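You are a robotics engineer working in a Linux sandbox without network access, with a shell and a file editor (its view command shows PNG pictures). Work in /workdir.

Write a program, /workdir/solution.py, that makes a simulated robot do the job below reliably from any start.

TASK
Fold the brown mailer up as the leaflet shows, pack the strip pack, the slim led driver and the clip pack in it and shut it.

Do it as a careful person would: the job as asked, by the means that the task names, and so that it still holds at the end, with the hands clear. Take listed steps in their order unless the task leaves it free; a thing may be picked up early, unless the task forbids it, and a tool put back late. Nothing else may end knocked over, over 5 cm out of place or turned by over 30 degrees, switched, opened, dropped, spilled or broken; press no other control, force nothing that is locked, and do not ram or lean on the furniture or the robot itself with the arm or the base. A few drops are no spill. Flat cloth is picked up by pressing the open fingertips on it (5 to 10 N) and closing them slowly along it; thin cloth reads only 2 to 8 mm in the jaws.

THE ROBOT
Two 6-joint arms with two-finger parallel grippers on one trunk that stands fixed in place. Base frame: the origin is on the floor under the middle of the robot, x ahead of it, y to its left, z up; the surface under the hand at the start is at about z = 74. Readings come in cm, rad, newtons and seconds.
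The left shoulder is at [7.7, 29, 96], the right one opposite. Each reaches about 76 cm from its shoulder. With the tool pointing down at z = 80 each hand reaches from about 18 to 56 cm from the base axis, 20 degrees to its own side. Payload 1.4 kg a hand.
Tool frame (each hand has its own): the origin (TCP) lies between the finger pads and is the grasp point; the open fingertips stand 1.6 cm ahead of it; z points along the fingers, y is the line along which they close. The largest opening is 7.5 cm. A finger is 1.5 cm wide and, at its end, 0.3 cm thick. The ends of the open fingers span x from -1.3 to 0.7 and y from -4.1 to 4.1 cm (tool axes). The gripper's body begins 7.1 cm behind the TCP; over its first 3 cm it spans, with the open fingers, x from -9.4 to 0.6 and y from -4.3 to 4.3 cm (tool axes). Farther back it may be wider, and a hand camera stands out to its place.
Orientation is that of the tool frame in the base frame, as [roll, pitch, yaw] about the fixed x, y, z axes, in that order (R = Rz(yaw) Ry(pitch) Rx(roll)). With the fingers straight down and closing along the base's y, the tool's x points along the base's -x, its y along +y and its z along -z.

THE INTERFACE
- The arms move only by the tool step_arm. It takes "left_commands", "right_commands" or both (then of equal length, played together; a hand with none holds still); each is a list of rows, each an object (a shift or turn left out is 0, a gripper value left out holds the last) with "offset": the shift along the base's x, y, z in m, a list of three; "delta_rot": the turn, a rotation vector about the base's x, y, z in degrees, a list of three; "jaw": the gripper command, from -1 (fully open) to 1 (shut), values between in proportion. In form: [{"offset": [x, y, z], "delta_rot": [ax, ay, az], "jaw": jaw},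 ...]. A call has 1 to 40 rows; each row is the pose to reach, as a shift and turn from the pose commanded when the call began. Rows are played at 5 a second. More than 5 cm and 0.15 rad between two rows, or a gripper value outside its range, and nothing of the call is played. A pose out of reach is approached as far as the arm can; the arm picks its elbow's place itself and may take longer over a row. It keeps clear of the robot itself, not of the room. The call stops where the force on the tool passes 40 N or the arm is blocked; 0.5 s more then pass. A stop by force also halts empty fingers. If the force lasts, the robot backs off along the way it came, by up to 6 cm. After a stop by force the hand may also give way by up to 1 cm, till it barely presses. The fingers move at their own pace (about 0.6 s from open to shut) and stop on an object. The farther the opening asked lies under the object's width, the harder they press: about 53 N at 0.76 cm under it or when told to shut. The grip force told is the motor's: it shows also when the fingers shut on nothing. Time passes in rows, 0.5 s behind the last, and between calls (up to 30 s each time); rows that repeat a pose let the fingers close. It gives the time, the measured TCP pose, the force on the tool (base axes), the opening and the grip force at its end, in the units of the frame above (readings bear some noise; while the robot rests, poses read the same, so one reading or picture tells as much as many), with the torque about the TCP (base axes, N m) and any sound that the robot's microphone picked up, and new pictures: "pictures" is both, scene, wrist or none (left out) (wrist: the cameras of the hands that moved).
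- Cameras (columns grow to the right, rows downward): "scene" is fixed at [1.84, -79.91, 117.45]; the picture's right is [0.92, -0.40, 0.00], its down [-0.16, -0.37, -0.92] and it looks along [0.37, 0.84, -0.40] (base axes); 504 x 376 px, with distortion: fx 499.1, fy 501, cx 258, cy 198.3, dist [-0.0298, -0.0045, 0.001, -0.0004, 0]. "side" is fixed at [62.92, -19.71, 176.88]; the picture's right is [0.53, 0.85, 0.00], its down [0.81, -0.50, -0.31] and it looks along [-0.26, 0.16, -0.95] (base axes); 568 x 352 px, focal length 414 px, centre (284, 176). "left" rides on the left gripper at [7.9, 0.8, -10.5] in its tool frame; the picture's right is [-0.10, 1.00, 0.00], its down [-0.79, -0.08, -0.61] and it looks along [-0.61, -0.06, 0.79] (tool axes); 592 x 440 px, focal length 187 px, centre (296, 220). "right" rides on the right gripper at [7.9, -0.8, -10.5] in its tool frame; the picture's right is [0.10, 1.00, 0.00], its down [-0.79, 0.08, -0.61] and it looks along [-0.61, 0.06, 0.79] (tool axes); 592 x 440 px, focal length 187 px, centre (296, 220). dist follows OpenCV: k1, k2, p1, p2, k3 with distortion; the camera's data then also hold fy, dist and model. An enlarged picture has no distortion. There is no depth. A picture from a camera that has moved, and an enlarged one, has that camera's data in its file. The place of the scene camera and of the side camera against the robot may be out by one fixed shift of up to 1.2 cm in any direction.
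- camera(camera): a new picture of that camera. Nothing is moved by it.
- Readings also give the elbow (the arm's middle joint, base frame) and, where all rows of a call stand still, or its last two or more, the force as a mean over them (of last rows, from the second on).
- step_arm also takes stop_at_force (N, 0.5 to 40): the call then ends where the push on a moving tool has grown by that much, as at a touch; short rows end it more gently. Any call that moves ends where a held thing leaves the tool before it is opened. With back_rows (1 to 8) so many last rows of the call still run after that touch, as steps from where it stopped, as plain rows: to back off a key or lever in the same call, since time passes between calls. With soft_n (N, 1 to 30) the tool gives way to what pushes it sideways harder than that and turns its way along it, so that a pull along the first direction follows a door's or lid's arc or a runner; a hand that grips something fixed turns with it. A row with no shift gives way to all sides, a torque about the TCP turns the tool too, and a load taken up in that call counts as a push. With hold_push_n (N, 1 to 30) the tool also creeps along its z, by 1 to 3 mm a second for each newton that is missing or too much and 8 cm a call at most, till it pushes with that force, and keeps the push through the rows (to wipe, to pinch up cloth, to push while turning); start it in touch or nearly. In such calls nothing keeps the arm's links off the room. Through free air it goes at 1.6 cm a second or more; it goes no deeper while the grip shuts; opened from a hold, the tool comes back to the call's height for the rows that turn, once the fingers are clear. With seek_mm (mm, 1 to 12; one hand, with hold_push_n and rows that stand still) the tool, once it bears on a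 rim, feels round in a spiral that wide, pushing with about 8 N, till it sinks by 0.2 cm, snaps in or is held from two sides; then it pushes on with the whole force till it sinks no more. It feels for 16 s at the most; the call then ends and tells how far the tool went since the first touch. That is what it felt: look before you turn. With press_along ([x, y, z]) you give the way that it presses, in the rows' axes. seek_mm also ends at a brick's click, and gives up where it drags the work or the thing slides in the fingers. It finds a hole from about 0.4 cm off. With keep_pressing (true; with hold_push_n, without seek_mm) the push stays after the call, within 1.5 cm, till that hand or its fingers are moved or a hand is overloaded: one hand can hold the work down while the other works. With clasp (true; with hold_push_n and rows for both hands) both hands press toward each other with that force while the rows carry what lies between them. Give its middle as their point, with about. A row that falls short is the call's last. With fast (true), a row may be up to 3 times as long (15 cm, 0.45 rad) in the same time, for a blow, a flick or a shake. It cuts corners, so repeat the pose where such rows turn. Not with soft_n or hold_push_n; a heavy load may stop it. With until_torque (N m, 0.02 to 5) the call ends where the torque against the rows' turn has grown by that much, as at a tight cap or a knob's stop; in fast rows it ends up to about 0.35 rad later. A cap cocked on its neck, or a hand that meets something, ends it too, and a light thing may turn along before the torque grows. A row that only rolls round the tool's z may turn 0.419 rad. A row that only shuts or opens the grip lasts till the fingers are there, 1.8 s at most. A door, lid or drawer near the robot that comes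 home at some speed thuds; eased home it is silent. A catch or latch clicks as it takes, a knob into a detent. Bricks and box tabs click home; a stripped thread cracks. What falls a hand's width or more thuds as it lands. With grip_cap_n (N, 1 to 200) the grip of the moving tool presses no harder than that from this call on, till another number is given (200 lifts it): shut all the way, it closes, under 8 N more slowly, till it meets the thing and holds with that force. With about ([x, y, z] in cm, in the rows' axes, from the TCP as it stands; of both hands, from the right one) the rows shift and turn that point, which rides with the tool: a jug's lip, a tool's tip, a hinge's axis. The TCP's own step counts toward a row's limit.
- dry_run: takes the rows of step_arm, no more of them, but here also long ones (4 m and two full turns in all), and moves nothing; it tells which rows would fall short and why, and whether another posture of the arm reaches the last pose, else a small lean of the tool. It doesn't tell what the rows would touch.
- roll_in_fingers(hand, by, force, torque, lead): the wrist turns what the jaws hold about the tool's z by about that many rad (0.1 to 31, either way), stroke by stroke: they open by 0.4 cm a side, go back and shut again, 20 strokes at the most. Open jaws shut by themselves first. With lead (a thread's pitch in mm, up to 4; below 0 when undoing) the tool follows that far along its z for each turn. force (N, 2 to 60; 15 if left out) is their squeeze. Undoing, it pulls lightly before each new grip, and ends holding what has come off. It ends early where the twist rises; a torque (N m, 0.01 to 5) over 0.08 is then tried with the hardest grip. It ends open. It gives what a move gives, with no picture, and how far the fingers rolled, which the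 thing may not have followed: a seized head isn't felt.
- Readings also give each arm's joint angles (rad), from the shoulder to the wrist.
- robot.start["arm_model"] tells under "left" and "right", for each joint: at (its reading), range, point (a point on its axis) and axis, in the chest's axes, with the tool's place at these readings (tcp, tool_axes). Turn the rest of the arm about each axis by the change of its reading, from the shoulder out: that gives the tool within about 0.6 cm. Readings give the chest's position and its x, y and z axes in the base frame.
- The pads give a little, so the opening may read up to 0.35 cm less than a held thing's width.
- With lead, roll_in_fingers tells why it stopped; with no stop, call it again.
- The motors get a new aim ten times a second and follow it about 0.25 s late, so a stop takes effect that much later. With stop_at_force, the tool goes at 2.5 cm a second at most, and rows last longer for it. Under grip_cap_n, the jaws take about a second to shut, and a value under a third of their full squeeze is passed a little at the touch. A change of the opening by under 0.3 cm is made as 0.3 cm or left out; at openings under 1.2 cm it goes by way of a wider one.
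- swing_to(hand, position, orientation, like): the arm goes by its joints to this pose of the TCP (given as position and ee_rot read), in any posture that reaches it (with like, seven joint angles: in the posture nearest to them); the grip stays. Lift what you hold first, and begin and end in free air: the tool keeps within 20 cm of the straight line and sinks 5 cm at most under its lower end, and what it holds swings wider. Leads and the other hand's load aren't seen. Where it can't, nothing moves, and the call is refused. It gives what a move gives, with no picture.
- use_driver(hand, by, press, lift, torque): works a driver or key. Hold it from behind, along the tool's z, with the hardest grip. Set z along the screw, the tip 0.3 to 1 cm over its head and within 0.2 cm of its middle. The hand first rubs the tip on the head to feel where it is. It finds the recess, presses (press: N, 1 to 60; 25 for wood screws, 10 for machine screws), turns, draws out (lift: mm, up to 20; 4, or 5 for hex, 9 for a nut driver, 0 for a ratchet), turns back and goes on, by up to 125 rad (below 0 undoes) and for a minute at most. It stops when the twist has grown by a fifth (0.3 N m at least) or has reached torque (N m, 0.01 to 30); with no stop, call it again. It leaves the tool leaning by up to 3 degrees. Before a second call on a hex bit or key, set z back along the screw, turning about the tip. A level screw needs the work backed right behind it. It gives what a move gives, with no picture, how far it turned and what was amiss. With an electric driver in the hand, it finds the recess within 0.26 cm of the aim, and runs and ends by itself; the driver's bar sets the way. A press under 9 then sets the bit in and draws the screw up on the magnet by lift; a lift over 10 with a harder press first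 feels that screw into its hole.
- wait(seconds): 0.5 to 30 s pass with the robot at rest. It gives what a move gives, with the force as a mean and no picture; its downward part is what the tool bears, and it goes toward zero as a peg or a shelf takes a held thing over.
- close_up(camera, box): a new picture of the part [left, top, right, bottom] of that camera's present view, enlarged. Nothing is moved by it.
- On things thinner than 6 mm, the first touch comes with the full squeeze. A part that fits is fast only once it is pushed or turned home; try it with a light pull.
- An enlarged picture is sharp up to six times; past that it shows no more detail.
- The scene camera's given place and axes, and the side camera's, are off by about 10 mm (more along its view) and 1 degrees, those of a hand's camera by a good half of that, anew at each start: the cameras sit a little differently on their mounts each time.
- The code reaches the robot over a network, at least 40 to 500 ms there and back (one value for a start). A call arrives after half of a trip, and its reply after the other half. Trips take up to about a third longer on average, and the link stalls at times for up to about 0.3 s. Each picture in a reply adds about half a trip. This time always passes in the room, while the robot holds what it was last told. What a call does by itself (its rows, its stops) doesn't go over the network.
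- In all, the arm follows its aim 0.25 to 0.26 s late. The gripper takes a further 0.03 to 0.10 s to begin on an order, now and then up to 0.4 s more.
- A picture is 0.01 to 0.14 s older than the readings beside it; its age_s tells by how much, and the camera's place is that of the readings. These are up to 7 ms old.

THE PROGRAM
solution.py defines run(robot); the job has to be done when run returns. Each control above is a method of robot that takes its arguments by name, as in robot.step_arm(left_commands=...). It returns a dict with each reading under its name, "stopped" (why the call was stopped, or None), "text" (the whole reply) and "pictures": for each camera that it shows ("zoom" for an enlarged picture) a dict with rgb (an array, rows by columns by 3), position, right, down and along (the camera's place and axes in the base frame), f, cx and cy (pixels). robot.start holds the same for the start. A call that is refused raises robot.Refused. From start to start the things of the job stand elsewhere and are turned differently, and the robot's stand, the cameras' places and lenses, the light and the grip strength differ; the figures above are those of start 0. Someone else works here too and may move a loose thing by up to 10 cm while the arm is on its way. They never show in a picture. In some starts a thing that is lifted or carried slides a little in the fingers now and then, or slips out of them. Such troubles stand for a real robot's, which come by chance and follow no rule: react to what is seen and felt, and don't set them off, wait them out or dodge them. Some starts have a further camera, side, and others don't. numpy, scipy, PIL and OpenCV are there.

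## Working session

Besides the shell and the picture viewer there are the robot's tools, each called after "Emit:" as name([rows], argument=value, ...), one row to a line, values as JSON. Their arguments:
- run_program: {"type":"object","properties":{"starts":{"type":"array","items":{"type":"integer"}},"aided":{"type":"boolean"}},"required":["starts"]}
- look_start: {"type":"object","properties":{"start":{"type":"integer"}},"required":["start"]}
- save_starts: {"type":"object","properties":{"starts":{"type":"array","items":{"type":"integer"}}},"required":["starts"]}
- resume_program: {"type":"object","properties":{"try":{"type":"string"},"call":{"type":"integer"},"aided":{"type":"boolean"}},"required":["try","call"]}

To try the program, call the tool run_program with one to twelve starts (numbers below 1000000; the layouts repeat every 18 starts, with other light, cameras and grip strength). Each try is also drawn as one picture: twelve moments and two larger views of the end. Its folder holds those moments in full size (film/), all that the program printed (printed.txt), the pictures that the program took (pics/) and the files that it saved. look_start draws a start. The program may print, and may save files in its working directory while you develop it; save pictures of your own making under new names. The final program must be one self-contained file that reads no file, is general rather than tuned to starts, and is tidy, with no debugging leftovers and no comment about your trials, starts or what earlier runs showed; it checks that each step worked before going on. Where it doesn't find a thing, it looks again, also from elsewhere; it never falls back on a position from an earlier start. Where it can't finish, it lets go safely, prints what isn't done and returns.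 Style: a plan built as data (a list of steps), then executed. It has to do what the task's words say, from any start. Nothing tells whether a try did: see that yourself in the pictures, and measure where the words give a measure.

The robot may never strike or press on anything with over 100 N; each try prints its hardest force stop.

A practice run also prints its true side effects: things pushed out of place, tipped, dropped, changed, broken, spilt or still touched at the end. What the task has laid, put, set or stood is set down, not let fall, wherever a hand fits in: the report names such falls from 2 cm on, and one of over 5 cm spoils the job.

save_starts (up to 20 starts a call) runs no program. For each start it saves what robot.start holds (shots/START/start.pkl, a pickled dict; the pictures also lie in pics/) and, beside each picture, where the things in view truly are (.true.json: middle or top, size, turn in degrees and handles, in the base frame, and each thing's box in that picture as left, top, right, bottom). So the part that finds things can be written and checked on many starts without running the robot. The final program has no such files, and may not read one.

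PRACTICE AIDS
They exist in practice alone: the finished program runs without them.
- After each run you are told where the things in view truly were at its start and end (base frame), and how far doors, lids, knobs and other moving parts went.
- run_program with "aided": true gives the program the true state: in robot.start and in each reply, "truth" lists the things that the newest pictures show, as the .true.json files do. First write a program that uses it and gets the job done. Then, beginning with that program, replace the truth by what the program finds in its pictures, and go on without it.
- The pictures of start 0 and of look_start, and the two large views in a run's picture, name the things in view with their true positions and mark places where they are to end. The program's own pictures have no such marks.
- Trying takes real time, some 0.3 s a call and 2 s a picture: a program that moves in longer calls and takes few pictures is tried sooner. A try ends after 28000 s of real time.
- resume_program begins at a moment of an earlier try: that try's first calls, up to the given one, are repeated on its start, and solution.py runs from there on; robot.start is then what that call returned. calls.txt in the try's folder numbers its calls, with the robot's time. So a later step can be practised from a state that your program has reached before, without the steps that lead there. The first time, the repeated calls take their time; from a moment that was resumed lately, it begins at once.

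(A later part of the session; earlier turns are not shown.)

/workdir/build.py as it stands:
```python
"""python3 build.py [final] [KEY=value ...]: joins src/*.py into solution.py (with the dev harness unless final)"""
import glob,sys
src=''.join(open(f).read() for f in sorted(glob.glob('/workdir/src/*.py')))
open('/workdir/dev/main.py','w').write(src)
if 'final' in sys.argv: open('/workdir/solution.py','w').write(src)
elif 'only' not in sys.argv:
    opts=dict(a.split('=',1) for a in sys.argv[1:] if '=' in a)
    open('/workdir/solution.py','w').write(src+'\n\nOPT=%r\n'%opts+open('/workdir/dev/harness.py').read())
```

```bash
cd /workdir && cut -c1-240 runs/102_start50/log.txt
```

```text
resumed 433.6_40.17_9.95_76.21_34.62_-9.0_84.16.pkl off [0.00 -0.02 0.01 -0.02 0.01 -0.01 0.00]
=== lift the right side
#246 437s lift_side:1335 R[-6.8 15.0 21.0] lag[0.2 0.0 -0.0] F[2 -0 1] w0.00 
  LOOK lift_side:1336 0.8s err[-0.07 -0.08 -0.47] back 88/88 front 88/89 Router 1/0 
#249 440s bend_side:1312 L[0.3 9.6 3.7] lag[-0.1 0.1 -0.3] F[-1 1 -2] w0.22 R[-2.6 27.0 6.0] lag[-0.1 0.0 -0.0] F[2 0 0] w0.00 box[-0.3 0.1 -0.7] 
#250 445s bend_side:1313/skim:754 R[-2.4 22.6 1.1] lag[0.1 0.3 -0.1] F[-0 2 2] w0.00 box[-0.1 0.6 -0.6] 
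#251 446s bend_side:1314 L[0.4 10.0 1.2] lag[-0.0 0.6 0.1] F[0 2 3] w0.23 R[-1.3 21.0 3.3] lag[-0.0 0.2 -0.2] F[1 3 -2] w0.00 box[0.2 1.0 0.5] Lfe=92 Router=11 Lbe=92 Rtop=10 Rinner=9
#252 448s bend_side:1315 L[0.5 10.1 1.3] lag[0.0 0.7 0.1] F[1 0 -0] w1.43 box[0.4 1.6 0.3] Louter=3 Lfe=95 Router=6 Lbe=96 Rtop=4 Rinner=4 front=54 base=4
#253 450s bend_side:1315 L[0.5 10.0 1.3] lag[0.0 0.6 0.1] F[-0 1 0] w0.18 box[0.4 1.7 -0.0] Louter=0 Lfe=102 Router=12 Lbe=101 Rtop=6 Rinner=6 base=1
#254 453s push_side:1305 R[-1.4 13.7 11.1] lag[0.0 0.1 -0.0] F[3 2 -2] w0.00 box[0.4 1.7 -0.0] Router=57 Rtop=9 Rinner=8
#255 456s bend_side:1316 R[-2.5 25.8 14.1] lag[-0.0 -0.2 0.1] F[0 -1 -3] w0.00 box[0.5 1.7 0.1] Rtop=1 Rinner=1
#256 458s lift_side:1335 R[-7.0 14.8 21.1] lag[0.0 -0.2 0.1] F[1 0 -2] w0.00 box[0.5 1.7 0.3] 
  LOOK lift_side:1336 0.7s err[0.11 0.05 -0.17] back 88/89 front 53/54 Router 24/57 NOTE 
#259 460s regain_hold:1322/let_go:748 L[0.3 8.2 1.4] lag[0.1 -0.1 0.1] F[-2 2 1] w2.96 Lfe=92 Lbe=91
#260 462s regain_hold:1322/let_go:749 L[-3.8 8.1 6.9] lag[0.1 -0.1 -0.1] F[3 -2 -2] w2.96 
#261 464s regain_hold:1323 L[-7.0 15.1 20.8] lag[0.0 0.1 -0.2] F[1 -1 -2] w2.96 Router=24
  LOOK regain_hold:1324 0.2s err[-0.02 0.05 -0.01] front 52/53 back 88/88 
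#264 469s change_hands:1263 R[-11.4 9.0 7.0] lag[-0.1 -0.0 0.1] F[1 0 2] w4.00 
#265 470s change_hands:1264 R[-7.8 5.2 2.4] lag[-0.1 0.0 0.1] F[-2 2 3] w4.00 
#266 472s change_hands:1265/grip:739 R[-7.6 5.1 2.5] lag[0.0 -0.1 0.2] F[-1 1 2] w0.22 front=51
#267 473s change_hands:1269/let_go:748 L[-7.2 15.0 20.8] lag[0.0 0.0 -0.0] F[0 -0 0] w2.96 
#268 474s change_hands:1269/let_go:749 L[-9.2 18.8 26.2] lag[0.1 0.0 -0.2] F[-1 -0 -3] w2.96 
#269 476s change_hands:1270 R[-5.3 4.9 3.3] lag[0.6 -0.3 0.3] F[-2 1 3] w0.22 box[0.6 0.5 1.4] front=86
#270 478s change_hands:1271/settle:770 R[-5.7 5.1 3.0] lag[0.8 -0.4 0.4] F[-3 2 5] w0.22 box[0.3 0.1 0.3] front=89
#271 480s change_hands:1272 L[-7.0 14.8 21.1] lag[-0.0 -0.2 0.1] F[-0 0 1] w0.00 box[0.3 0.1 0.3] 
  LOOK change_hands:1273 0.2s err[0.04 0.17 -0.10] front 88/89 back 87/87 
#274 483s hold_both_walls:1290 L[0.3 9.4 8.1] lag[-0.1 -0.1 -0.1] F[-2 2 -0] w3.50 
#275 485s hold_both_walls:1291 L[0.4 9.4 1.3] lag[-0.0 -0.0 0.1] F[-0 0 1] w3.50 
#276 486s hold_both_walls:1292/grip:739 L[0.5 9.5 1.3] lag[0.0 -0.0 0.1] F[-2 1 1] w0.22 
#277 487s hold_both_walls:1293/let_go:748 R[-5.9 5.0 3.1] lag[0.1 -0.1 0.1] F[-0 0 -0] w3.02 
#278 489s hold_both_walls:1293/let_go:749 R[-6.1 8.9 8.8] lag[-0.0 0.0 -0.1] F[-1 0 -1] w3.02 
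#279 492s lift_side:1335 R[-7.0 15.0 21.0] lag[0.0 -0.0 -0.0] F[1 -0 1] w0.00 
  LOOK lift_side:1336 0.5s err[-0.08 0.06 -1.07] back 87/87 front 88/89 Router 23/24 
=== lock the right side
#282 496s roll_side:1348 R[-1.3 20.9 3.5] lag[0.0 0.1 0.1] F[-1 1 2] w0.00 
#283 500s push_side:1305 R[-1.7 9.9 11.7] lag[-0.2 0.2 -0.2] F[-0 1 -2] w0.00 Router=86 Rtop=5 Rinner=4
#284 503s roll_side:1352 R[-1.4 7.9 5.1] lag[0.2 -0.6 0.8] F[-1 0 1] w7.02 Router=90 Rtop=72 Rinner=12
#285 505s roll_side:1355 R[-1.1 7.7 4.1] lag[0.2 -0.5 0.4] F[-2 2 3] w4.22 box[-0.1 0.3 -1.0] Rtop=98 Rinner=26
#286 507s roll_side:1357 R[-0.9 7.4 2.8] lag[0.4 -0.4 0.5] F[-3 3 4] w4.63 box[-0.1 0.3 -1.1] Rinner=37
#287 508s squeeze_side:1363 R[-0.9 7.5 1.9] lag[0.4 -0.5 0.5] F[-2 2 3] w4.19 box[-0.1 0.3 -1.1] Rinner=48
   !! #288 step_arm ['stopped in row 6 (right hand): the held thing left the tool; the commanded pose is now the measured one']
   !! #289 step_arm ['stopped in row 1 (right hand): the held thing left the tool; the commanded pose is now the measured one']
#290 513s squeeze_side:1364 R[-0.9 9.2 1.5] lag[0.4 -0.4 0.4] F[-2 1 6] w0.86 box[0.0 0.2 -1.4] Rtop=77 Rinner=103 Rfe=90
#291 514s squeeze_side:1365/grip:739 R[-0.9 9.2 1.5] lag[0.4 -0.4 0.4] F[-1 0 6] w0.86 box[0.0 0.2 -1.3] 
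#292 516s seat_side:1374 R[-0.8 9.3 1.5] lag[0.5 -0.3 0.4] F[-3 1 8] w0.91 box[0.0 0.2 -1.3] 
   !! #293 step_arm ['heard: click, click']
#293 518s seat_side:1375 R[-0.8 9.3 1.2] lag[0.5 -0.3 0.8] F[-6 3 20] w0.94 box[0.0 0.3 -1.1] Rtop=81 Rinner=100
#294 520s seat_side:1376 R[-0.7 9.2 1.4] lag[0.6 -0.4 1.0] F[-1 0 1] w3.02 
#295 522s seat_side:1377 R[-1.0 9.6 8.8] lag[0.0 0.1 -0.2] F[1 -1 -2] w3.02 
#296 523s seat_side:1378 R[-0.4 9.2 8.8] lag[0.1 0.1 0.1] F[-4 2 0] w0.00 
  LOOK seat_side:1379 0.2s err[-0.04 0.10 -0.26] 
#299 524s seat_side:1380 R[-0.6 9.2 7.8] lag[-0.1 0.0 0.1] F[-0 -1 1] w0.00 
#300 526s seat_side:1381/settle:770 R[-0.4 9.1 7.7] lag[0.0 0.0 0.0] F[-4 2 1] w0.00 
#301 528s seat_side:1382 R[-0.6 9.1 6.8] lag[-0.1 -0.0 1.0] F[-3 2 23] w0.00 Rtop=94 Rinner=86
#302 529s seat_side:1384 R[-0.5 9.2 9.0] lag[-0.0 0.0 -0.2] F[1 -1 -2] w0.00 
=== hold the right side
#303 530s grip_side:1402 R[-1.1 9.5 8.8] lag[-0.1 0.0 -0.2] F[4 -3 -0] w3.00 
#304 531s grip_side:1403 R[-1.1 9.4 3.0] lag[-0.1 -0.1 0.0] F[-1 -0 2] w3.00 
#305 533s grip_side:1404/grip:739 R[-1.1 9.4 3.0] lag[-0.1 -0.1 -0.0] F[-0 1 1] w0.88 Lfe=90
#306 534s hold_locked_side:1409/let_go:748 L[0.4 9.4 1.2] lag[-0.0 0.0 -0.0] F[-1 1 -0] w3.02 
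#307 535s hold_locked_side:1409/let_go:749 L[-3.5 9.4 6.9] lag[0.1 -0.0 -0.1] F[3 -2 -2] w3.02 
```

```bash
cd /workdir && python3 build.py
```

```text
(no output)
```

Emit:
run_program(starts=[59,60,61,62,63,64,65,66,67,68], aided=true)

```text
start 59: the program ran to its end; ended at 751 s after 444 calls; force stops 0; side effects: none; picture: runs/103_start59/film.png
truly, at the start (base frame, cm): brown mailer middle [41.8, -4.1, 74.1], turned -106.0 degrees; strip pack middle [42.8, -33.8, 74.8], turned 23.0 degrees; brown mailer inside top [42.2, -4.2, 74.3], turned -106.0 degrees; slim led driver middle [33.1, 26.8, 74.9], turned -162.0 degrees; clip pack middle [62.6, 29.7, 74.8], turned -39.0 degrees; brown mailer right front ear middle [29.6, -13.1, 74.1], turned to -0.0 degrees (shut 90.0, open 0.0); brown mailer front wall middle [33.0, -1.4, 74.1], turned to 0.0 degrees (shut 90.0, open 0.0); brown mailer left front ear middle [36.5, 10.2, 74.1], turned to -0.0 degrees (shut 90.0, open 0.0); brown mailer right outer wall middle [38.1, -16.7, 74.1], turned to -0.0 degrees (shut 90.0, open 0.0); brown mailer right wall top middle [37.0, -20.3, 74.1], turned to 0.0 degrees (shut 90.0, open 0.0); brown mailer left inner wall middle [47.6, 15.6, 74.1], turned to 0.0 degrees (shut 90.0, open 0.0); brown mailer left wall top middle [46.6, 12.1, 74.1], turned to 0.0 degrees (shut 90.0, open 0.0); brown mailer right inner wall middle [36.0, -23.7, 74.1], turned to 0.0 degrees (shut 90.0, open 0.0); brown mailer left outer wall middle [45.5, 8.6, 74.1], turned to -0.0 degrees (shut 90.0, open 0.0); brown mailer right back ear middle [47.1, -18.3, 74.1], turned to 0.0 degrees (shut 90.0, open 0.0); brown mailer back wall middle [50.7, -6.7, 74.1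], turned to -0.0 degrees (shut 90.0, open 0.0)
truly, at the end (base frame, cm): brown mailer middle [40.6, 0.0, 74.1], turned -88.0 degrees; strip pack middle [37.2, -0.3, 75.1], turned 95.0 degrees; brown mailer inside top [41.0, 0.1, 74.3], turned -88.0 degrees; slim led driver middle [43.5, 2.4, 75.2], turned 96.0 degrees; clip pack middle [43.3, -4.4, 75.1], turned 2.0 degrees; brown mailer left wall top middle [40.3, 9.6, 80.8], turned to 92.2 degrees (shut 90.0, open 0.0); brown mailer right wall top middle [40.9, -9.5, 80.8], turned to 91.3 degrees (shut 90.0, open 0.0); brown mailer left front ear middle [37.0, 9.4, 77.4], turned to 89.5 degrees (shut 90.0, open 0.0); brown mailer right front ear middle [37.6, -9.6, 77.4], turned to 89.5 degrees (shut 90.0, open 0.0); brown mailer left outer wall middle [40.3, 9.9, 77.5], turned to 89.6 degrees (shut 90.0, open 0.0); brown mailer right outer wall middle [41.0, -9.8, 77.5], turned to 89.6 degrees (shut 90.0, open 0.0); brown mailer left lid wing middle [40.5, 8.3, 78.2], turned to 99.5 degrees (shut 90.0, open 0.0); brown mailer left inner wall middle [40.3, 9.2, 77.5], turned to 87.2 degrees (shut 90.0, open 0.0); brown mailer right lid wing middle [41.0, -8.1, 78.2], turned to 102.9 degrees (shut 90.0, open 0.0); brown mailer right inner wall middle [40.9, -9.1, 77.5], turned to 88.1 degrees (shut 90.0, open 0.0); brown mailer left back ear middle [43.5, 9.7, 77.3], turned to 89.5 degrees (shut 90.0, open 0.0)
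truly, parts that move: brown mailer right front ear turns from 90 (shut) to 0 (open) degrees: -0 at the start, -0 to 172 on the way, 89.5 at the end; brown mailer front wall turns from 90 (shut) to 0 (open) degrees: 0 at the start, 0 to 90.3 on the way, 89.2 at the end; brown mailer left front ear turns from 90 (shut) to 0 (open) degrees: -0 at the start, -0 to 172 on the way, 89.5 at the end; brown mailer right outer wall turns from 90 (shut) to 0 (open) degrees: -0 at the start, -0 to 90.4 on the way, 89.6 at the end; brown mailer right wall top turns from 90 (shut) to 0 (open) degrees: 0 at the start, 0 to 99.6 on the way, 91.3 at the end; brown mailer left inner wall turns from 90 (shut) to 0 (open) degrees: 0 at the start, 0 to 105.3 on the way, 87.2 at the end; brown mailer left wall top turns from 90 (shut) to 0 (open) degrees: 0 at the start, 0 to 99.7 on the way, 92.2 at the end; brown mailer right inner wall turns from 90 (shut) to 0 (open) degrees: 0 at the start, 0 to 109.6 on the way, 88.1 at the end

start 60: the program ran to its end; ended at 824 s after 424 calls; force stops 0; side effects: none; picture: runs/103_start60/film.png
truly, at the start (base frame, cm): brown mailer middle [30.6, -8.9, 74.1], turned -106.0 degrees; strip pack middle [37.5, -42.5, 74.8], turned -47.0 degrees; brown mailer inside top [31.0, -9.0, 74.3], turned -106.0 degrees; slim led driver middle [20.6, 14.5, 74.9], turned -75.0 degrees; clip pack middle [43.7, 28.5, 74.8], turned -21.0 degrees; brown mailer left front ear middle [25.3, 5.3, 74.1], turned to -0.0 degrees (shut 90.0, open 0.0); brown mailer left outer wall middle [34.4, 3.7, 74.1], turned to -0.0 degrees (shut 90.0, open 0.0); brown mailer left wall top middle [35.4, 7.3, 74.1], turned to 0.0 degrees (shut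 90.0, open 0.0); brown mailer left inner wall middle [36.5, 10.8, 74.1], turned to 0.0 degrees (shut 90.0, open 0.0); brown mailer front wall middle [21.8, -6.3, 74.1], turned to 0.0 degrees (shut 90.0, open 0.0); brown mailer right back ear middle [35.9, -23.1, 74.1], turned to 0.0 degrees (shut 90.0, open 0.0); brown mailer right outer wall middle [26.9, -21.6, 74.1], turned to -0.0 degrees (shut 90.0, open 0.0); brown mailer right wall top middle [25.8, -25.1, 74.1], turned to 0.0 degrees (shut 90.0, open 0.0); brown mailer right inner wall middle [24.8, -28.6, 74.1], turned to 0.0 degrees (shut 90.0, open 0.0); brown mailer left back ear middle [42.8, 0.1, 74.1], turned to 0.0 degrees (shut 90.0, open 0.0); brown mailer right lid wing middle [45.1, -24.9, 74.1], turned to 0.0 degrees (shut 90.0, open 0.0)
truly, at the end (base frame, cm): brown mailer middle [40.6, -0.1, 74.1], turned -88.0 degrees; strip pack middle [37.4, -0.3, 75.1], turned 95.0 degrees; slim led driver middle [43.5, 2.2, 75.2], turned -86.0 degrees; brown mailer left wall top middle [40.2, 9.4, 80.8], turned to 92.6 degrees (shut 90.0, open 0.0); brown mailer right wall top middle [40.9, -9.6, 80.8], turned to 92.0 degrees (shut 90.0, open 0.0); brown mailer left front ear middle [36.9, 9.3, 77.4], turned to 89.5 degrees (shut 90.0, open 0.0); brown mailer right front ear middle [37.6, -9.7, 77.4], turned to 89.5 degrees (shut 90.0, open 0.0); brown mailer left outer wall middle [40.2, 9.7, 77.5], turned to 89.6 degrees (shut 90.0, open 0.0); brown mailer right outer wall middle [40.9, -10.0, 77.5], turned to 89.6 degrees (shut 90.0, open 0.0); brown mailer left lid wing middle [40.4, 8.2, 78.2], turned to 100.1 degrees (shut 90.0, open 0.0); brown mailer left inner wall middle [40.3, 9.0, 77.5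], turned to 86.8 degrees (shut 90.0, open 0.0); brown mailer right lid wing middle [40.9, -8.2, 78.2], turned to 102.9 degrees (shut 90.0, open 0.0); brown mailer right inner wall middle [40.9, -9.2, 77.5], turned to 87.4 degrees (shut 90.0, open 0.0); brown mailer left back ear middle [43.4, 9.5, 77.3], turned to 89.5 degrees (shut 90.0, open 0.0); brown mailer right back ear middle [44.1, -9.5, 77.3], turned to 89.5 degrees (shut 90.0, open 0.0); brown mailer lid middle [40.6, -0.1, 80.6], turned to 91.2 degrees (shut 90.0, open 0.0)
truly, parts that move: brown mailer left front ear turns from 90 (shut) to 0 (open) degrees: -0 at the start, -0 to 172 on the way, 89.5 at the end; brown mailer left outer wall turns from 90 (shut) to 0 (open) degrees: -0 at the start, -0 to 90.4 on the way, 89.6 at the end; brown mailer left wall top turns from 90 (shut) to 0 (open) degrees: 0 at the start, 0 to 99.3 on the way, 92.6 at the end; brown mailer left inner wall turns from 90 (shut) to 0 (open) degrees: 0 at the start, 0 to 109.5 on the way, 86.8 at the end; brown mailer front wall turns from 90 (shut) to 0 (open) degrees: 0 at the start, 0 to 91.8 on the way, 89.2 at the end; brown mailer right back ear turns from 90 (shut) to 0 (open) degrees: 0 at the start, -79.5 to 172 on the way, 89.5 at the end; brown mailer right outer wall turns from 90 (shut) to 0 (open) degrees: -0 at the start, -0.3 to 90.4 on the way, 89.6 at the end; brown mailer right wall top turns from 90 (shut) to 0 (open) degrees: 0 at the start, 0 to 99.3 on the way, 92 at the end

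start 61: the program ran to its end; ended at 748 s after 405 calls; force stops 0; side effects: none; picture: runs/103_start61/film.png
truly, at the start (base frame, cm): brown mailer middle [30.9, 9.4, 74.1], turned -126.0 degrees; strip pack middle [27.1, -32.0, 74.8], turned 3.0 degrees; brown mailer inside top [31.2, 9.2, 74.3], turned -126.0 degrees; slim led driver middle [29.3, 38.0, 74.9], turned 173.0 degrees; clip pack middle [48.8, 40.5, 74.8], turned 0.0 degrees; brown mailer right outer wall middle [23.1, -1.3, 74.1], turned to -0.0 degrees (shut 90.0, open 0.0); brown mailer right back ear middle [31.2, -5.7, 74.1], turned to 0.0 degrees (shut 90.0, open 0.0); brown mailer right wall top middle [21.0, -4.3, 74.1], turned to 0.0 degrees (shut 90.0, open 0.0); brown mailer right inner wall middle [18.9, -7.2, 74.1], turned to 0.0 degrees (shut 90.0, open 0.0); brown mailer back wall middle [38.4, 4.0, 74.1], turned to -0.0 degrees (shut 90.0, open 0.0); brown mailer right front ear middle [16.4, 4.9, 74.1], turned to -0.0 degrees (shut 90.0, open 0.0); brown mailer left front ear middle [30.6, 24.6, 74.1], turned to -0.0 degrees (shut 90.0, open 0.0); brown mailer right lid wing middle [39.2, -10.4, 74.1], turned to 0.0 degrees (shut 90.0, open 0.0); brown mailer front wall middle [23.4, 14.8, 74.1], turned to 0.0 degrees (shut 90.0, open 0.0); brown mailer left outer wall middle [38.6, 20.1, 74.1], turned to -0.0 degrees (shut 90.0, open 0.0); brown mailer left wall top middle [40.8, 23.1, 74.1], turned to 0.0 degrees (shut 90.0, open 0.0)
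truly, at the end (base frame, cm): brown mailer middle [41.0, -0.1, 74.1], turned -88.0 degrees; strip pack middle [38.3, -0.6, 75.1], turned 93.0 degrees; slim led driver middle [44.3, 2.4, 75.2], turned 94.0 degrees; brown mailer right wall top middle [41.4, -9.6, 80.8], turned to 92.0 degrees (shut 90.0, open 0.0); brown mailer left wall top middle [40.7, 9.4, 80.8], turned to 91.1 degrees (shut 90.0, open 0.0); brown mailer right front ear middle [38.1, -9.7, 77.4], turned to 89.5 degrees (shut 90.0, open 0.0); brown mailer left front ear middle [37.4, 9.3, 77.4], turned to 89.5 degrees (shut 90.0, open 0.0); brown mailer right outer wall middle [41.4, -9.9, 77.5], turned to 89.6 degrees (shut 90.0, open 0.0); brown mailer left outer wall middle [40.7, 9.8, 77.5], turned to 89.6 degrees (shut 90.0, open 0.0); brown mailer right lid wing middle [41.4, -8.2, 78.2], turned to 102.9 degrees (shut 90.0, open 0.0); brown mailer right inner wall middle [41.4, -9.2, 77.5], turned to 87.4 degrees (shut 90.0, open 0.0); brown mailer left lid wing middle [40.9, 8.2, 78.2], turned to 99.7 degrees (shut 90.0, open 0.0); brown mailer left inner wall middle [40.7, 9.1, 77.5], turned to 88.3 degrees (shut 90.0, open 0.0); brown mailer right back ear middle [44.6, -9.5, 77.3], turned to 89.5 degrees (shut 90.0, open 0.0); brown mailer left back ear middle [43.9, 9.5, 77.3], turned to 89.5 degrees (shut 90.0, open 0.0); brown mailer lid middle [41.1, -0.1, 80.6], turned to 91.2 degrees (shut 90.0, open 0.0)
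truly, parts that move: brown mailer right outer wall turns from 90 (shut) to 0 (open) degrees: -0 at the start, -0.1 to 90.4 on the way, 89.6 at the end; brown mailer right back ear turns from 90 (shut) to 0 (open) degrees: 0 at the start, -78.9 to 171.5 on the way, 89.5 at the end; brown mailer right wall top turns from 90 (shut) to 0 (open) degrees: 0 at the start, 0 to 98.7 on the way, 92 at the end; brown mailer right inner wall turns from 90 (shut) to 0 (open) degrees: 0 at the start, 0 to 108.6 on the way, 87.4 at the end; brown mailer back wall turns from 90 (shut) to 0 (open) degrees: -0 at the start, -0 to 161.6 on the way, 91.1 at the end; brown mailer right front ear turns from 90 (shut) to 0 (open) degrees: -0 at the start, -0 to 172 on the way, 89.5 at the end; brown mailer left front ear turns from 90 (shut) to 0 (open) degrees: -0 at the start, -0 to 172 on the way, 89.5 at the end; brown mailer right lid wing turns from 90 (shut) to 0 (open) degrees: 0 at the start, 0 to 172 on the way, 102.9 at the end

start 62: the program ran to its end; ended at 737 s after 373 calls; force stops 0; side effects: none; picture: runs/103_start62/film.png
truly, at the start (base frame, cm): brown mailer middle [31.9, 0.2, 74.1], turned -69.0 degrees; strip pack middle [40.8, -29.8, 74.8], turned -168.0 degrees; brown mailer inside top [32.3, 0.4, 74.3], turned -69.0 degrees; slim led driver middle [35.8, 44.3, 74.9], turned -68.0 degrees; clip pack middle [57.8, 38.5, 74.8], turned 67.0 degrees; brown mailer front wall middle [23.3, -3.2, 74.1], turned to 0.0 degrees (shut 90.0, open 0.0); brown mailer left inner wall middle [24.4, 19.3, 74.1], turned to 0.0 degrees (shut 90.0, open 0.0); brown mailer left back ear middle [36.0, 14.8, 74.1], turned to 0.0 degrees (shut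 90.0, open 0.0); brown mailer left wall top middle [25.7, 15.9, 74.1], turned to 0.0 degrees (shut 90.0, open 0.0); brown mailer right front ear middle [27.9, -14.4, 74.1], turned to -0.0 degrees (shut 90.0, open 0.0); brown mailer left outer wall middle [27.1, 12.5, 74.1], turned to -0.0 degrees (shut 90.0, open 0.0); brown mailer right outer wall middle [36.8, -12.1, 74.1], turned to -0.0 degrees (shut 90.0, open 0.0); brown mailer left lid wing middle [44.9, 17.4, 74.1], turned to 0.0 degrees (shut 90.0, open 0.0); brown mailer back wall middle [40.6, 3.6, 74.1], turned to -0.0 degrees (shut 90.0, open 0.0); brown mailer left front ear middle [19.0, 8.2, 74.1], turned to -0.0 degrees (shut 90.0, open 0.0); brown mailer right wall top middle [38.1, -15.5, 74.1], turned to 0.0 degrees (shut 90.0, open 0.0)
truly, at the end (base frame, cm): brown mailer middle [41.2, 0.1, 74.1], turned -91.0 degrees; strip pack middle [37.9, -0.1, 75.1], turned -90.0 degrees; brown mailer inside top [41.6, 0.1, 74.3], turned -91.0 degrees; slim led driver middle [44.2, 2.4, 75.2], turned 94.0 degrees; clip pack middle [43.4, -4.4, 75.1], turned 0.0 degrees; brown mailer left wall top middle [41.3, 9.6, 80.8], turned to 92.3 degrees (shut 90.0, open 0.0); brown mailer right wall top middle [41.1, -9.4, 80.8], turned to 91.7 degrees (shut 90.0, open 0.0); brown mailer left front ear middle [38.0, 9.7, 77.4], turned to 89.5 degrees (shut 90.0, open 0.0); brown mailer right front ear middle [37.8, -9.4, 77.4], turned to 89.5 degrees (shut 90.0, open 0.0); brown mailer left outer wall middle [41.3, 10.0, 77.5], turned to 89.6 degrees (shut 90.0, open 0.0); brown mailer left lid wing middle [41.4, 8.4, 78.2], turned to 100.3 degrees (shut 90.0, open 0.0); brown mailer left inner wall middle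 [41.3, 9.3, 77.5], turned to 87.1 degrees (shut 90.0, open 0.0); brown mailer right outer wall middle [41.1, -9.7, 77.5], turned to 89.6 degrees (shut 90.0, open 0.0); brown mailer right lid wing middle [41.2, -8.0, 78.2], turned to 103.1 degrees (shut 90.0, open 0.0); brown mailer right inner wall middle [41.1, -9.0, 77.5], turned to 87.6 degrees (shut 90.0, open 0.0); brown mailer left back ear middle [44.5, 9.6, 77.3], turned to 89.5 degrees (shut 90.0, open 0.0)
truly, parts that move: brown mailer front wall turns from 90 (shut) to 0 (open) degrees: 0 at the start, 0 to 93 on the way, 89.2 at the end; brown mailer left inner wall turns from 90 (shut) to 0 (open) degrees: 0 at the start, 0 to 108.8 on the way, 87.1 at the end; brown mailer left back ear turns from 90 (shut) to 0 (open) degrees: 0 at the start, -79 to 171.6 on the way, 89.5 at the end; brown mailer left wall top turns from 90 (shut) to 0 (open) degrees: 0 at the start, 0 to 99.7 on the way, 92.3 at the end; brown mailer right front ear turns from 90 (shut) to 0 (open) degrees: -0 at the start, -0 to 172 on the way, 89.5 at the end; brown mailer left outer wall turns from 90 (shut) to 0 (open) degrees: -0 at the start, -0 to 90.4 on the way, 89.6 at the end; brown mailer right outer wall turns from 90 (shut) to 0 (open) degrees: -0 at the start, -0 to 90.4 on the way, 89.6 at the end; brown mailer left lid wing turns from 90 (shut) to 0 (open) degrees: 0 at the start, -0.1 to 172 on the way, 100.3 at the end

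start 63: the program ran to its end; ended at 700 s after 421 calls; force stops 0; side effects: none; picture: runs/103_start63/film.png
truly, at the start (base frame, cm): brown mailer middle [33.1, -17.4, 74.1], turned -88.0 degrees; strip pack middle [28.7, -48.2, 74.8], turned 161.0 degrees; brown mailer inside top [33.5, -17.3, 74.3], turned -88.0 degrees; slim led driver middle [23.8, 23.4, 74.9], turned 109.0 degrees; clip pack middle [44.1, 6.8, 74.8], turned 36.0 degrees; brown mailer right wall top middle [33.7, -34.2, 74.1], turned to 0.0 degrees (shut 90.0, open 0.0); brown mailer right outer wall middle [33.6, -30.5, 74.1], turned to -0.0 degrees (shut 90.0, open 0.0); brown mailer left front ear middle [23.7, -5.5, 74.1], turned to -0.0 degrees (shut 90.0, open 0.0); brown mailer right inner wall middle [33.8, -37.9, 74.1], turned to 0.0 degrees (shut 90.0, open 0.0); brown mailer left wall top middle [32.6, -0.5, 74.1], turned to 0.0 degrees (shut 90.0, open 0.0); brown mailer left outer wall middle [32.7, -4.2, 74.1], turned to -0.0 degrees (shut 90.0, open 0.0); brown mailer left inner wall middle [32.5, 3.2, 74.1], turned to 0.0 degrees (shut 90.0, open 0.0); brown mailer right back ear middle [42.6, -29.2, 74.1], turned to 0.0 degrees (shut 90.0, open 0.0); brown mailer right front ear middle [24.4, -29.8, 74.1], turned to -0.0 degrees (shut 90.0, open 0.0); brown mailer left back ear middle [41.9, -5.0, 74.1], turned to 0.0 degrees (shut 90.0, open 0.0); brown mailer front wall middle [23.9, -17.6, 74.1], turned to 0.0 degrees (shut 90.0, open 0.0)
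truly, at the end (base frame, cm): brown mailer middle [38.9, 1.1, 74.1], turned -90.0 degrees; strip pack middle [35.5, 0.9, 75.1], turned -89.0 degrees; brown mailer inside top [39.3, 1.1, 74.3], turned -90.0 degrees; slim led driver middle [42.2, 3.3, 75.2], turned 92.0 degrees; clip pack middle [41.1, -3.4, 75.1], turned -179.0 degrees; brown mailer right wall top middle [38.9, -8.4, 80.8], turned to 91.8 degrees (shut 90.0, open 0.0); brown mailer left wall top middle [38.9, 10.6, 80.8], turned to 91.7 degrees (shut 90.0, open 0.0); brown mailer left front ear middle [35.6, 10.6, 77.4], turned to 89.5 degrees (shut 90.0, open 0.0); brown mailer right outer wall middle [38.9, -8.8, 77.5], turned to 89.6 degrees (shut 90.0, open 0.0); brown mailer left outer wall middle [38.9, 10.9, 77.5], turned to 89.6 degrees (shut 90.0, open 0.0); brown mailer right lid wing middle [39.0, -7.0, 78.2], turned to 102.9 degrees (shut 90.0, open 0.0); brown mailer right inner wall middle [38.9, -8.0, 77.5], turned to 87.6 degrees (shut 90.0, open 0.0); brown mailer left lid wing middle [39.0, 9.4, 78.2], turned to 98.8 degrees (shut 90.0, open 0.0); brown mailer left inner wall middle [38.9, 10.2, 77.5], turned to 87.7 degrees (shut 90.0, open 0.0); brown mailer left back ear middle [42.1, 10.6, 77.3], turned to 89.5 degrees (shut 90.0, open 0.0); brown mailer lid middle [38.9, 1.1, 80.6], turned to 91.2 degrees (shut 90.0, open 0.0)
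truly, parts that move: brown mailer right wall top turns from 90 (shut) to 0 (open) degrees: 0 at the start, 0 to 99.1 on the way, 91.8 at the end; brown mailer right outer wall turns from 90 (shut) to 0 (open) degrees: -0 at the start, -0.1 to 90.4 on the way, 89.6 at the end; brown mailer left front ear turns from 90 (shut) to 0 (open) degrees: -0 at the start, -0 to 172 on the way, 89.5 at the end; brown mailer right inner wall turns from 90 (shut) to 0 (open) degrees: 0 at the start, 0 to 101.3 on the way, 87.6 at the end; brown mailer left wall top turns from 90 (shut) to 0 (open) degrees: 0 at the start, -0.2 to 99.6 on the way, 91.7 at the end; brown mailer left outer wall turns from 90 (shut) to 0 (open) degrees: -0 at the start, -0.1 to 90.4 on the way, 89.6 at the end; brown mailer left inner wall turns from 90 (shut) to 0 (open) degrees: 0 at the start, 0 to 107.5 on the way, 87.7 at the end; brown mailer right back ear turns from 90 (shut) to 0 (open) degrees: 0 at the start, -79.8 to 172 on the way, 89.5 at the end

start 64: the program ran to its end; ended at 669 s after 372 calls; force stops 0; side effects: none; picture: runs/103_start64/film.png
truly, at the start (base frame, cm): brown mailer middle [35.2, 0.4, 74.1], turned -97.0 degrees; strip pack middle [47.4, -32.2, 74.8], turned 11.0 degrees; brown mailer inside top [35.6, 0.4, 74.3], turned -97.0 degrees; slim led driver middle [47.4, 36.3, 74.9], turned 14.0 degrees; clip pack middle [45.1, 49.2, 74.8], turned -107.0 degrees; brown mailer right front ear middle [24.8, -10.6, 74.1], turned to -0.0 degrees (shut 90.0, open 0.0); brown mailer front wall middle [26.1, 1.5, 74.1], turned to 0.0 degrees (shut 90.0, open 0.0); brown mailer right outer wall middle [33.7, -12.7, 74.1], turned to -0.0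 degrees (shut 90.0, open 0.0); brown mailer right wall top middle [33.3, -16.4, 74.1], turned to 0.0 degrees (shut 90.0, open 0.0); brown mailer right inner wall middle [32.9, -20.0, 74.1], turned to 0.0 degrees (shut 90.0, open 0.0); brown mailer left inner wall middle [37.6, 20.8, 74.1], turned to 0.0 degrees (shut 90.0, open 0.0); brown mailer right back ear middle [42.9, -12.7, 74.1], turned to 0.0 degrees (shut 90.0, open 0.0); brown mailer left wall top middle [37.2, 17.2, 74.1], turned to 0.0 degrees (shut 90.0, open 0.0); brown mailer left front ear middle [27.6, 13.5, 74.1], turned to -0.0 degrees (shut 90.0, open 0.0); brown mailer back wall middle [44.5, -0.7, 74.1], turned to -0.0 degrees (shut 90.0, open 0.0); brown mailer left outer wall middle [36.8, 13.5, 74.1], turned to -0.0 degrees (shut 90.0, open 0.0)
truly, at the end (base frame, cm): brown mailer middle [40.3, 0.5, 74.1], turned -88.0 degrees; strip pack middle [37.2, 0.5, 75.1], turned 93.0 degrees; brown mailer inside top [40.7, 0.6, 74.3], turned -88.0 degrees; slim led driver middle [43.5, 2.9, 75.2], turned -87.0 degrees; clip pack middle [42.6, -3.9, 75.1], turned -178.0 degrees; brown mailer left wall top middle [40.0, 10.1, 80.8], turned to 92.0 degrees (shut 90.0, open 0.0); brown mailer right wall top middle [40.6, -9.0, 80.8], turned to 92.5 degrees (shut 90.0, open 0.0); brown mailer left front ear middle [36.7, 9.9, 77.4], turned to 89.5 degrees (shut 90.0, open 0.0); brown mailer right front ear middle [37.3, -9.1, 77.4], turned to 89.5 degrees (shut 90.0, open 0.0); brown mailer left outer wall middle [39.9, 10.4, 77.5], turned to 89.6 degrees (shut 90.0, open 0.0); brown mailer right outer wall middle [40.6, -9.3, 77.5], turned to 89.6 degrees (shut 90.0, open 0.0); brown mailer left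 lid wing middle [40.1, 8.8, 78.2], turned to 99.4 degrees (shut 90.0, open 0.0); brown mailer left inner wall middle [40.0, 9.7, 77.5], turned to 87.4 degrees (shut 90.0, open 0.0); brown mailer right lid wing middle [40.7, -7.6, 78.2], turned to 103.0 degrees (shut 90.0, open 0.0); brown mailer right inner wall middle [40.6, -8.6, 77.5], turned to 86.9 degrees (shut 90.0, open 0.0); brown mailer left back ear middle [43.2, 10.2, 77.3], turned to 89.5 degrees (shut 90.0, open 0.0)
truly, parts that move: brown mailer right front ear turns from 90 (shut) to 0 (open) degrees: -0 at the start, -0 to 172 on the way, 89.5 at the end; brown mailer front wall turns from 90 (shut) to 0 (open) degrees: 0 at the start, 0 to 90.6 on the way, 89.2 at the end; brown mailer right outer wall turns from 90 (shut) to 0 (open) degrees: -0 at the start, -0.1 to 90.4 on the way, 89.6 at the end; brown mailer right wall top turns from 90 (shut) to 0 (open) degrees: 0 at the start, 0 to 99.4 on the way, 92.5 at the end; brown mailer right inner wall turns from 90 (shut) to 0 (open) degrees: 0 at the start, 0 to 106.4 on the way, 86.9 at the end; brown mailer left inner wall turns from 90 (shut) to 0 (open) degrees: 0 at the start, 0 to 107.5 on the way, 87.4 at the end; brown mailer right back ear turns from 90 (shut) to 0 (open) degrees: 0 at the start, -79.1 to 172 on the way, 89.5 at the end; brown mailer left wall top turns from 90 (shut) to 0 (open) degrees: 0 at the start, 0 to 98.7 on the way, 92 at the end

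start 65: the program ran to its end; ended at 826 s after 521 calls; force stops 0; side effects: none; picture: runs/103_start65/film.png
truly, at the start (base frame, cm): brown mailer middle [44.4, -2.1, 74.1], turned -95.0 degrees; strip pack middle [66.2, -40.0, 74.8], turned -24.0 degrees; brown mailer inside top [44.8, -2.2, 74.3], turned -95.0 degrees; slim led driver middle [58.8, 32.2, 74.9], turned 102.0 degrees; clip pack middle [37.5, 28.7, 74.8], turned 4.0 degrees; brown mailer right front ear middle [34.2, -13.4, 74.1], turned to -0.0 degrees (shut 90.0, open 0.0); brown mailer right outer wall middle [43.2, -15.3, 74.1], turned to -0.0 degrees (shut 90.0, open 0.0); brown mailer front wall middle [35.2, -1.3, 74.1], turned to 0.0 degrees (shut 90.0, open 0.0); brown mailer right wall top middle [42.9, -18.9, 74.1], turned to 0.0 degrees (shut 90.0, open 0.0); brown mailer right inner wall middle [42.6, -22.6, 74.1], turned to 0.0 degrees (shut 90.0, open 0.0); brown mailer right back ear middle [52.4, -15.0, 74.1], turned to 0.0 degrees (shut 90.0, open 0.0); blue plug middle [36.3, 60.8, 74.7], turned -90.0 degrees; brown mailer left front ear middle [36.3, 10.7, 74.1], turned to -0.0 degrees (shut 90.0, open 0.0); brown mailer back wall middle [53.6, -2.9, 74.1], turned to -0.0 degrees (shut 90.0, open 0.0); brown mailer left outer wall middle [45.5, 11.0, 74.1], turned to -0.0 degrees (shut 90.0, open 0.0); brown mailer right lid wing middle [61.7, -14.9, 74.1], turned to 0.0 degrees (shut 90.0, open 0.0)
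truly, at the end (base frame, cm): brown mailer middle [40.1, 1.0, 74.1], turned -86.0 degrees; strip pack middle [37.0, 0.6, 75.1], turned 95.0 degrees; brown mailer inside top [40.5, 1.0, 74.3], turned -86.0 degrees; slim led driver middle [42.8, 3.4, 75.2], turned -84.0 degrees; clip pack middle [42.7, -3.5, 75.1], turned 5.0 degrees; brown mailer left wall top middle [39.4, 10.5, 80.8], turned to 92.4 degrees (shut 90.0, open 0.0); brown mailer right wall top middle [40.7, -8.5, 80.8], turned to 91.6 degrees (shut 90.0, open 0.0); brown mailer left front ear middle [36.1, 10.3, 77.4], turned to 89.5 degrees (shut 90.0, open 0.0); brown mailer right front ear middle [37.4, -8.7, 77.4], turned to 89.5 degrees (shut 90.0, open 0.0); brown mailer left outer wall middle [39.4, 10.8, 77.5], turned to 89.6 degrees (shut 90.0, open 0.0); brown mailer right outer wall middle [40.7, -8.8, 77.5], turned to 89.6 degrees (shut 90.0, open 0.0); brown mailer left lid wing middle [39.6, 9.3, 78.2], turned to 98.7 degrees (shut 90.0, open 0.0); brown mailer left inner wall middle [39.5, 10.1, 77.5], turned to 87.0 degrees (shut 90.0, open 0.0); brown mailer right lid wing middle [40.7, -7.1, 78.2], turned to 102.8 degrees (shut 90.0, open 0.0); brown mailer right inner wall middle [40.6, -8.1, 77.5], turned to 87.8 degrees (shut 90.0, open 0.0); brown mailer left back ear middle [42.6, 10.7, 77.3], turned to 89.5 degrees (shut 90.0, open 0.0)
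truly, parts that move: brown mailer right front ear turns from 90 (shut) to 0 (open) degrees: -0 at the start, -0 to 172 on the way, 89.5 at the end; brown mailer right outer wall turns from 90 (shut) to 0 (open) degrees: -0 at the start, -0 to 90.4 on the way, 89.6 at the end; brown mailer front wall turns from 90 (shut) to 0 (open) degrees: 0 at the start, 0 to 90.4 on the way, 89.2 at the end; brown mailer right wall top turns from 90 (shut) to 0 (open) degrees: 0 at the start, 0 to 99.7 on the way, 91.6 at the end; brown mailer right inner wall turns from 90 (shut) to 0 (open) degrees: 0 at the start, 0 to 109.1 on the way, 87.8 at the end; brown mailer right back ear turns from 90 (shut) to 0 (open) degrees: 0 at the start, -79 to 172 on the way, 89.5 at the end; brown mailer left front ear turns from 90 (shut) to 0 (open) degrees: -0 at the start, -0 to 172 on the way, 89.5 at the end; brown mailer back wall turns from 90 (shut) to 0 (open) degrees: -0 at the start, -0.1 to 161.8 on the way, 91.1 at the end

start 66: the program ran to its end; ended at 670 s after 405 calls; force stops 0; side effects: none; picture: runs/103_start66/film.png
truly, at the start (base frame, cm): brown mailer middle [32.9, -3.4, 74.1], turned -76.0 degrees; strip pack middle [39.2, -36.7, 74.8], turned 55.0 degrees; brown mailer inside top [33.3, -3.3, 74.3], turned -76.0 degrees; slim led driver middle [51.1, 35.4, 74.9], turned 84.0 degrees; clip pack middle [42.3, 24.8, 74.8], turned 108.0 degrees; brown mailer right outer wall middle [36.1, -16.2, 74.1], turned to -0.0 degrees (shut 90.0, open 0.0); brown mailer left inner wall middle [27.9, 16.5, 74.1], turned to 0.0 degrees (shut 90.0, open 0.0); brown mailer left wall top middle [28.8, 13.0, 74.1], turned to 0.0 degrees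 (shut 90.0, open 0.0); brown mailer right front ear middle [27.0, -17.3, 74.1], turned to -0.0 degrees (shut 90.0, open 0.0); brown mailer front wall middle [24.0, -5.6, 74.1], turned to 0.0 degrees (shut 90.0, open 0.0); brown mailer left back ear middle [38.8, 10.6, 74.1], turned to 0.0 degrees (shut 90.0, open 0.0); brown mailer left outer wall middle [29.7, 9.4, 74.1], turned to -0.0 degrees (shut 90.0, open 0.0); brown mailer right wall top middle [37.0, -19.7, 74.1], turned to 0.0 degrees (shut 90.0, open 0.0); brown mailer right back ear middle [44.7, -12.9, 74.1], turned to 0.0 degrees (shut 90.0, open 0.0); brown mailer back wall middle [41.9, -1.1, 74.1], turned to -0.0 degrees (shut 90.0, open 0.0); brown mailer right inner wall middle [37.9, -23.3, 74.1], turned to 0.0 degrees (shut 90.0, open 0.0)
truly, at the end (base frame, cm): brown mailer middle [41.2, 0.1, 74.1], turned -90.0 degrees; strip pack middle [38.2, -0.1, 75.1], turned 91.0 degrees; brown mailer inside top [41.6, 0.1, 74.3], turned -90.0 degrees; slim led driver middle [44.7, 2.5, 75.2], turned -87.0 degrees; brown mailer left wall top middle [41.3, 9.6, 80.8], turned to 90.6 degrees (shut 90.0, open 0.0); brown mailer right wall top middle [41.2, -9.5, 80.8], turned to 92.5 degrees (shut 90.0, open 0.0); brown mailer left front ear middle [38.0, 9.6, 77.4], turned to 89.5 degrees (shut 90.0, open 0.0); brown mailer right front ear middle [37.9, -9.4, 77.4], turned to 89.5 degrees (shut 90.0, open 0.0); brown mailer left outer wall middle [41.3, 9.9, 77.5], turned to 89.6 degrees (shut 90.0, open 0.0); brown mailer right outer wall middle [41.2, -9.8, 77.5], turned to 89.6 degrees (shut 90.0, open 0.0); brown mailer left lid wing middle [41.4, 8.4, 78.2], turned to 99.0 degrees (shut 90.0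, open 0.0); brown mailer left inner wall middle [41.3, 9.2, 77.5], turned to 88.8 degrees (shut 90.0, open 0.0); brown mailer right lid wing middle [41.3, -8.1, 78.2], turned to 102.9 degrees (shut 90.0, open 0.0); brown mailer right inner wall middle [41.2, -9.1, 77.5], turned to 86.9 degrees (shut 90.0, open 0.0); brown mailer left back ear middle [44.5, 9.6, 77.3], turned to 89.5 degrees (shut 90.0, open 0.0); brown mailer lid middle [41.3, 0.1, 80.6], turned to 91.2 degrees (shut 90.0, open 0.0)
truly, parts that move: brown mailer right outer wall turns from 90 (shut) to 0 (open) degrees: -0 at the start, -0 to 90.4 on the way, 89.6 at the end; brown mailer left inner wall turns from 90 (shut) to 0 (open) degrees: 0 at the start, 0 to 109.4 on the way, 88.8 at the end; brown mailer left wall top turns from 90 (shut) to 0 (open) degrees: 0 at the start, 0 to 98.8 on the way, 90.6 at the end; brown mailer right front ear turns from 90 (shut) to 0 (open) degrees: -0 at the start, -0 to 172 on the way, 89.5 at the end; brown mailer front wall turns from 90 (shut) to 0 (open) degrees: 0 at the start, 0 to 89.5 on the way, 89.2 at the end; brown mailer left back ear turns from 90 (shut) to 0 (open) degrees: 0 at the start, -79.4 to 172 on the way, 89.5 at the end; brown mailer left outer wall turns from 90 (shut) to 0 (open) degrees: -0 at the start, -0.1 to 90.4 on the way, 89.6 at the end; brown mailer right wall top turns from 90 (shut) to 0 (open) degrees: 0 at the start, 0 to 98.5 on the way, 92.5 at the end

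start 67: the program ran to its end; ended at 760 s after 407 calls; force stops 0; side effects: none; picture: runs/103_start67/film.png
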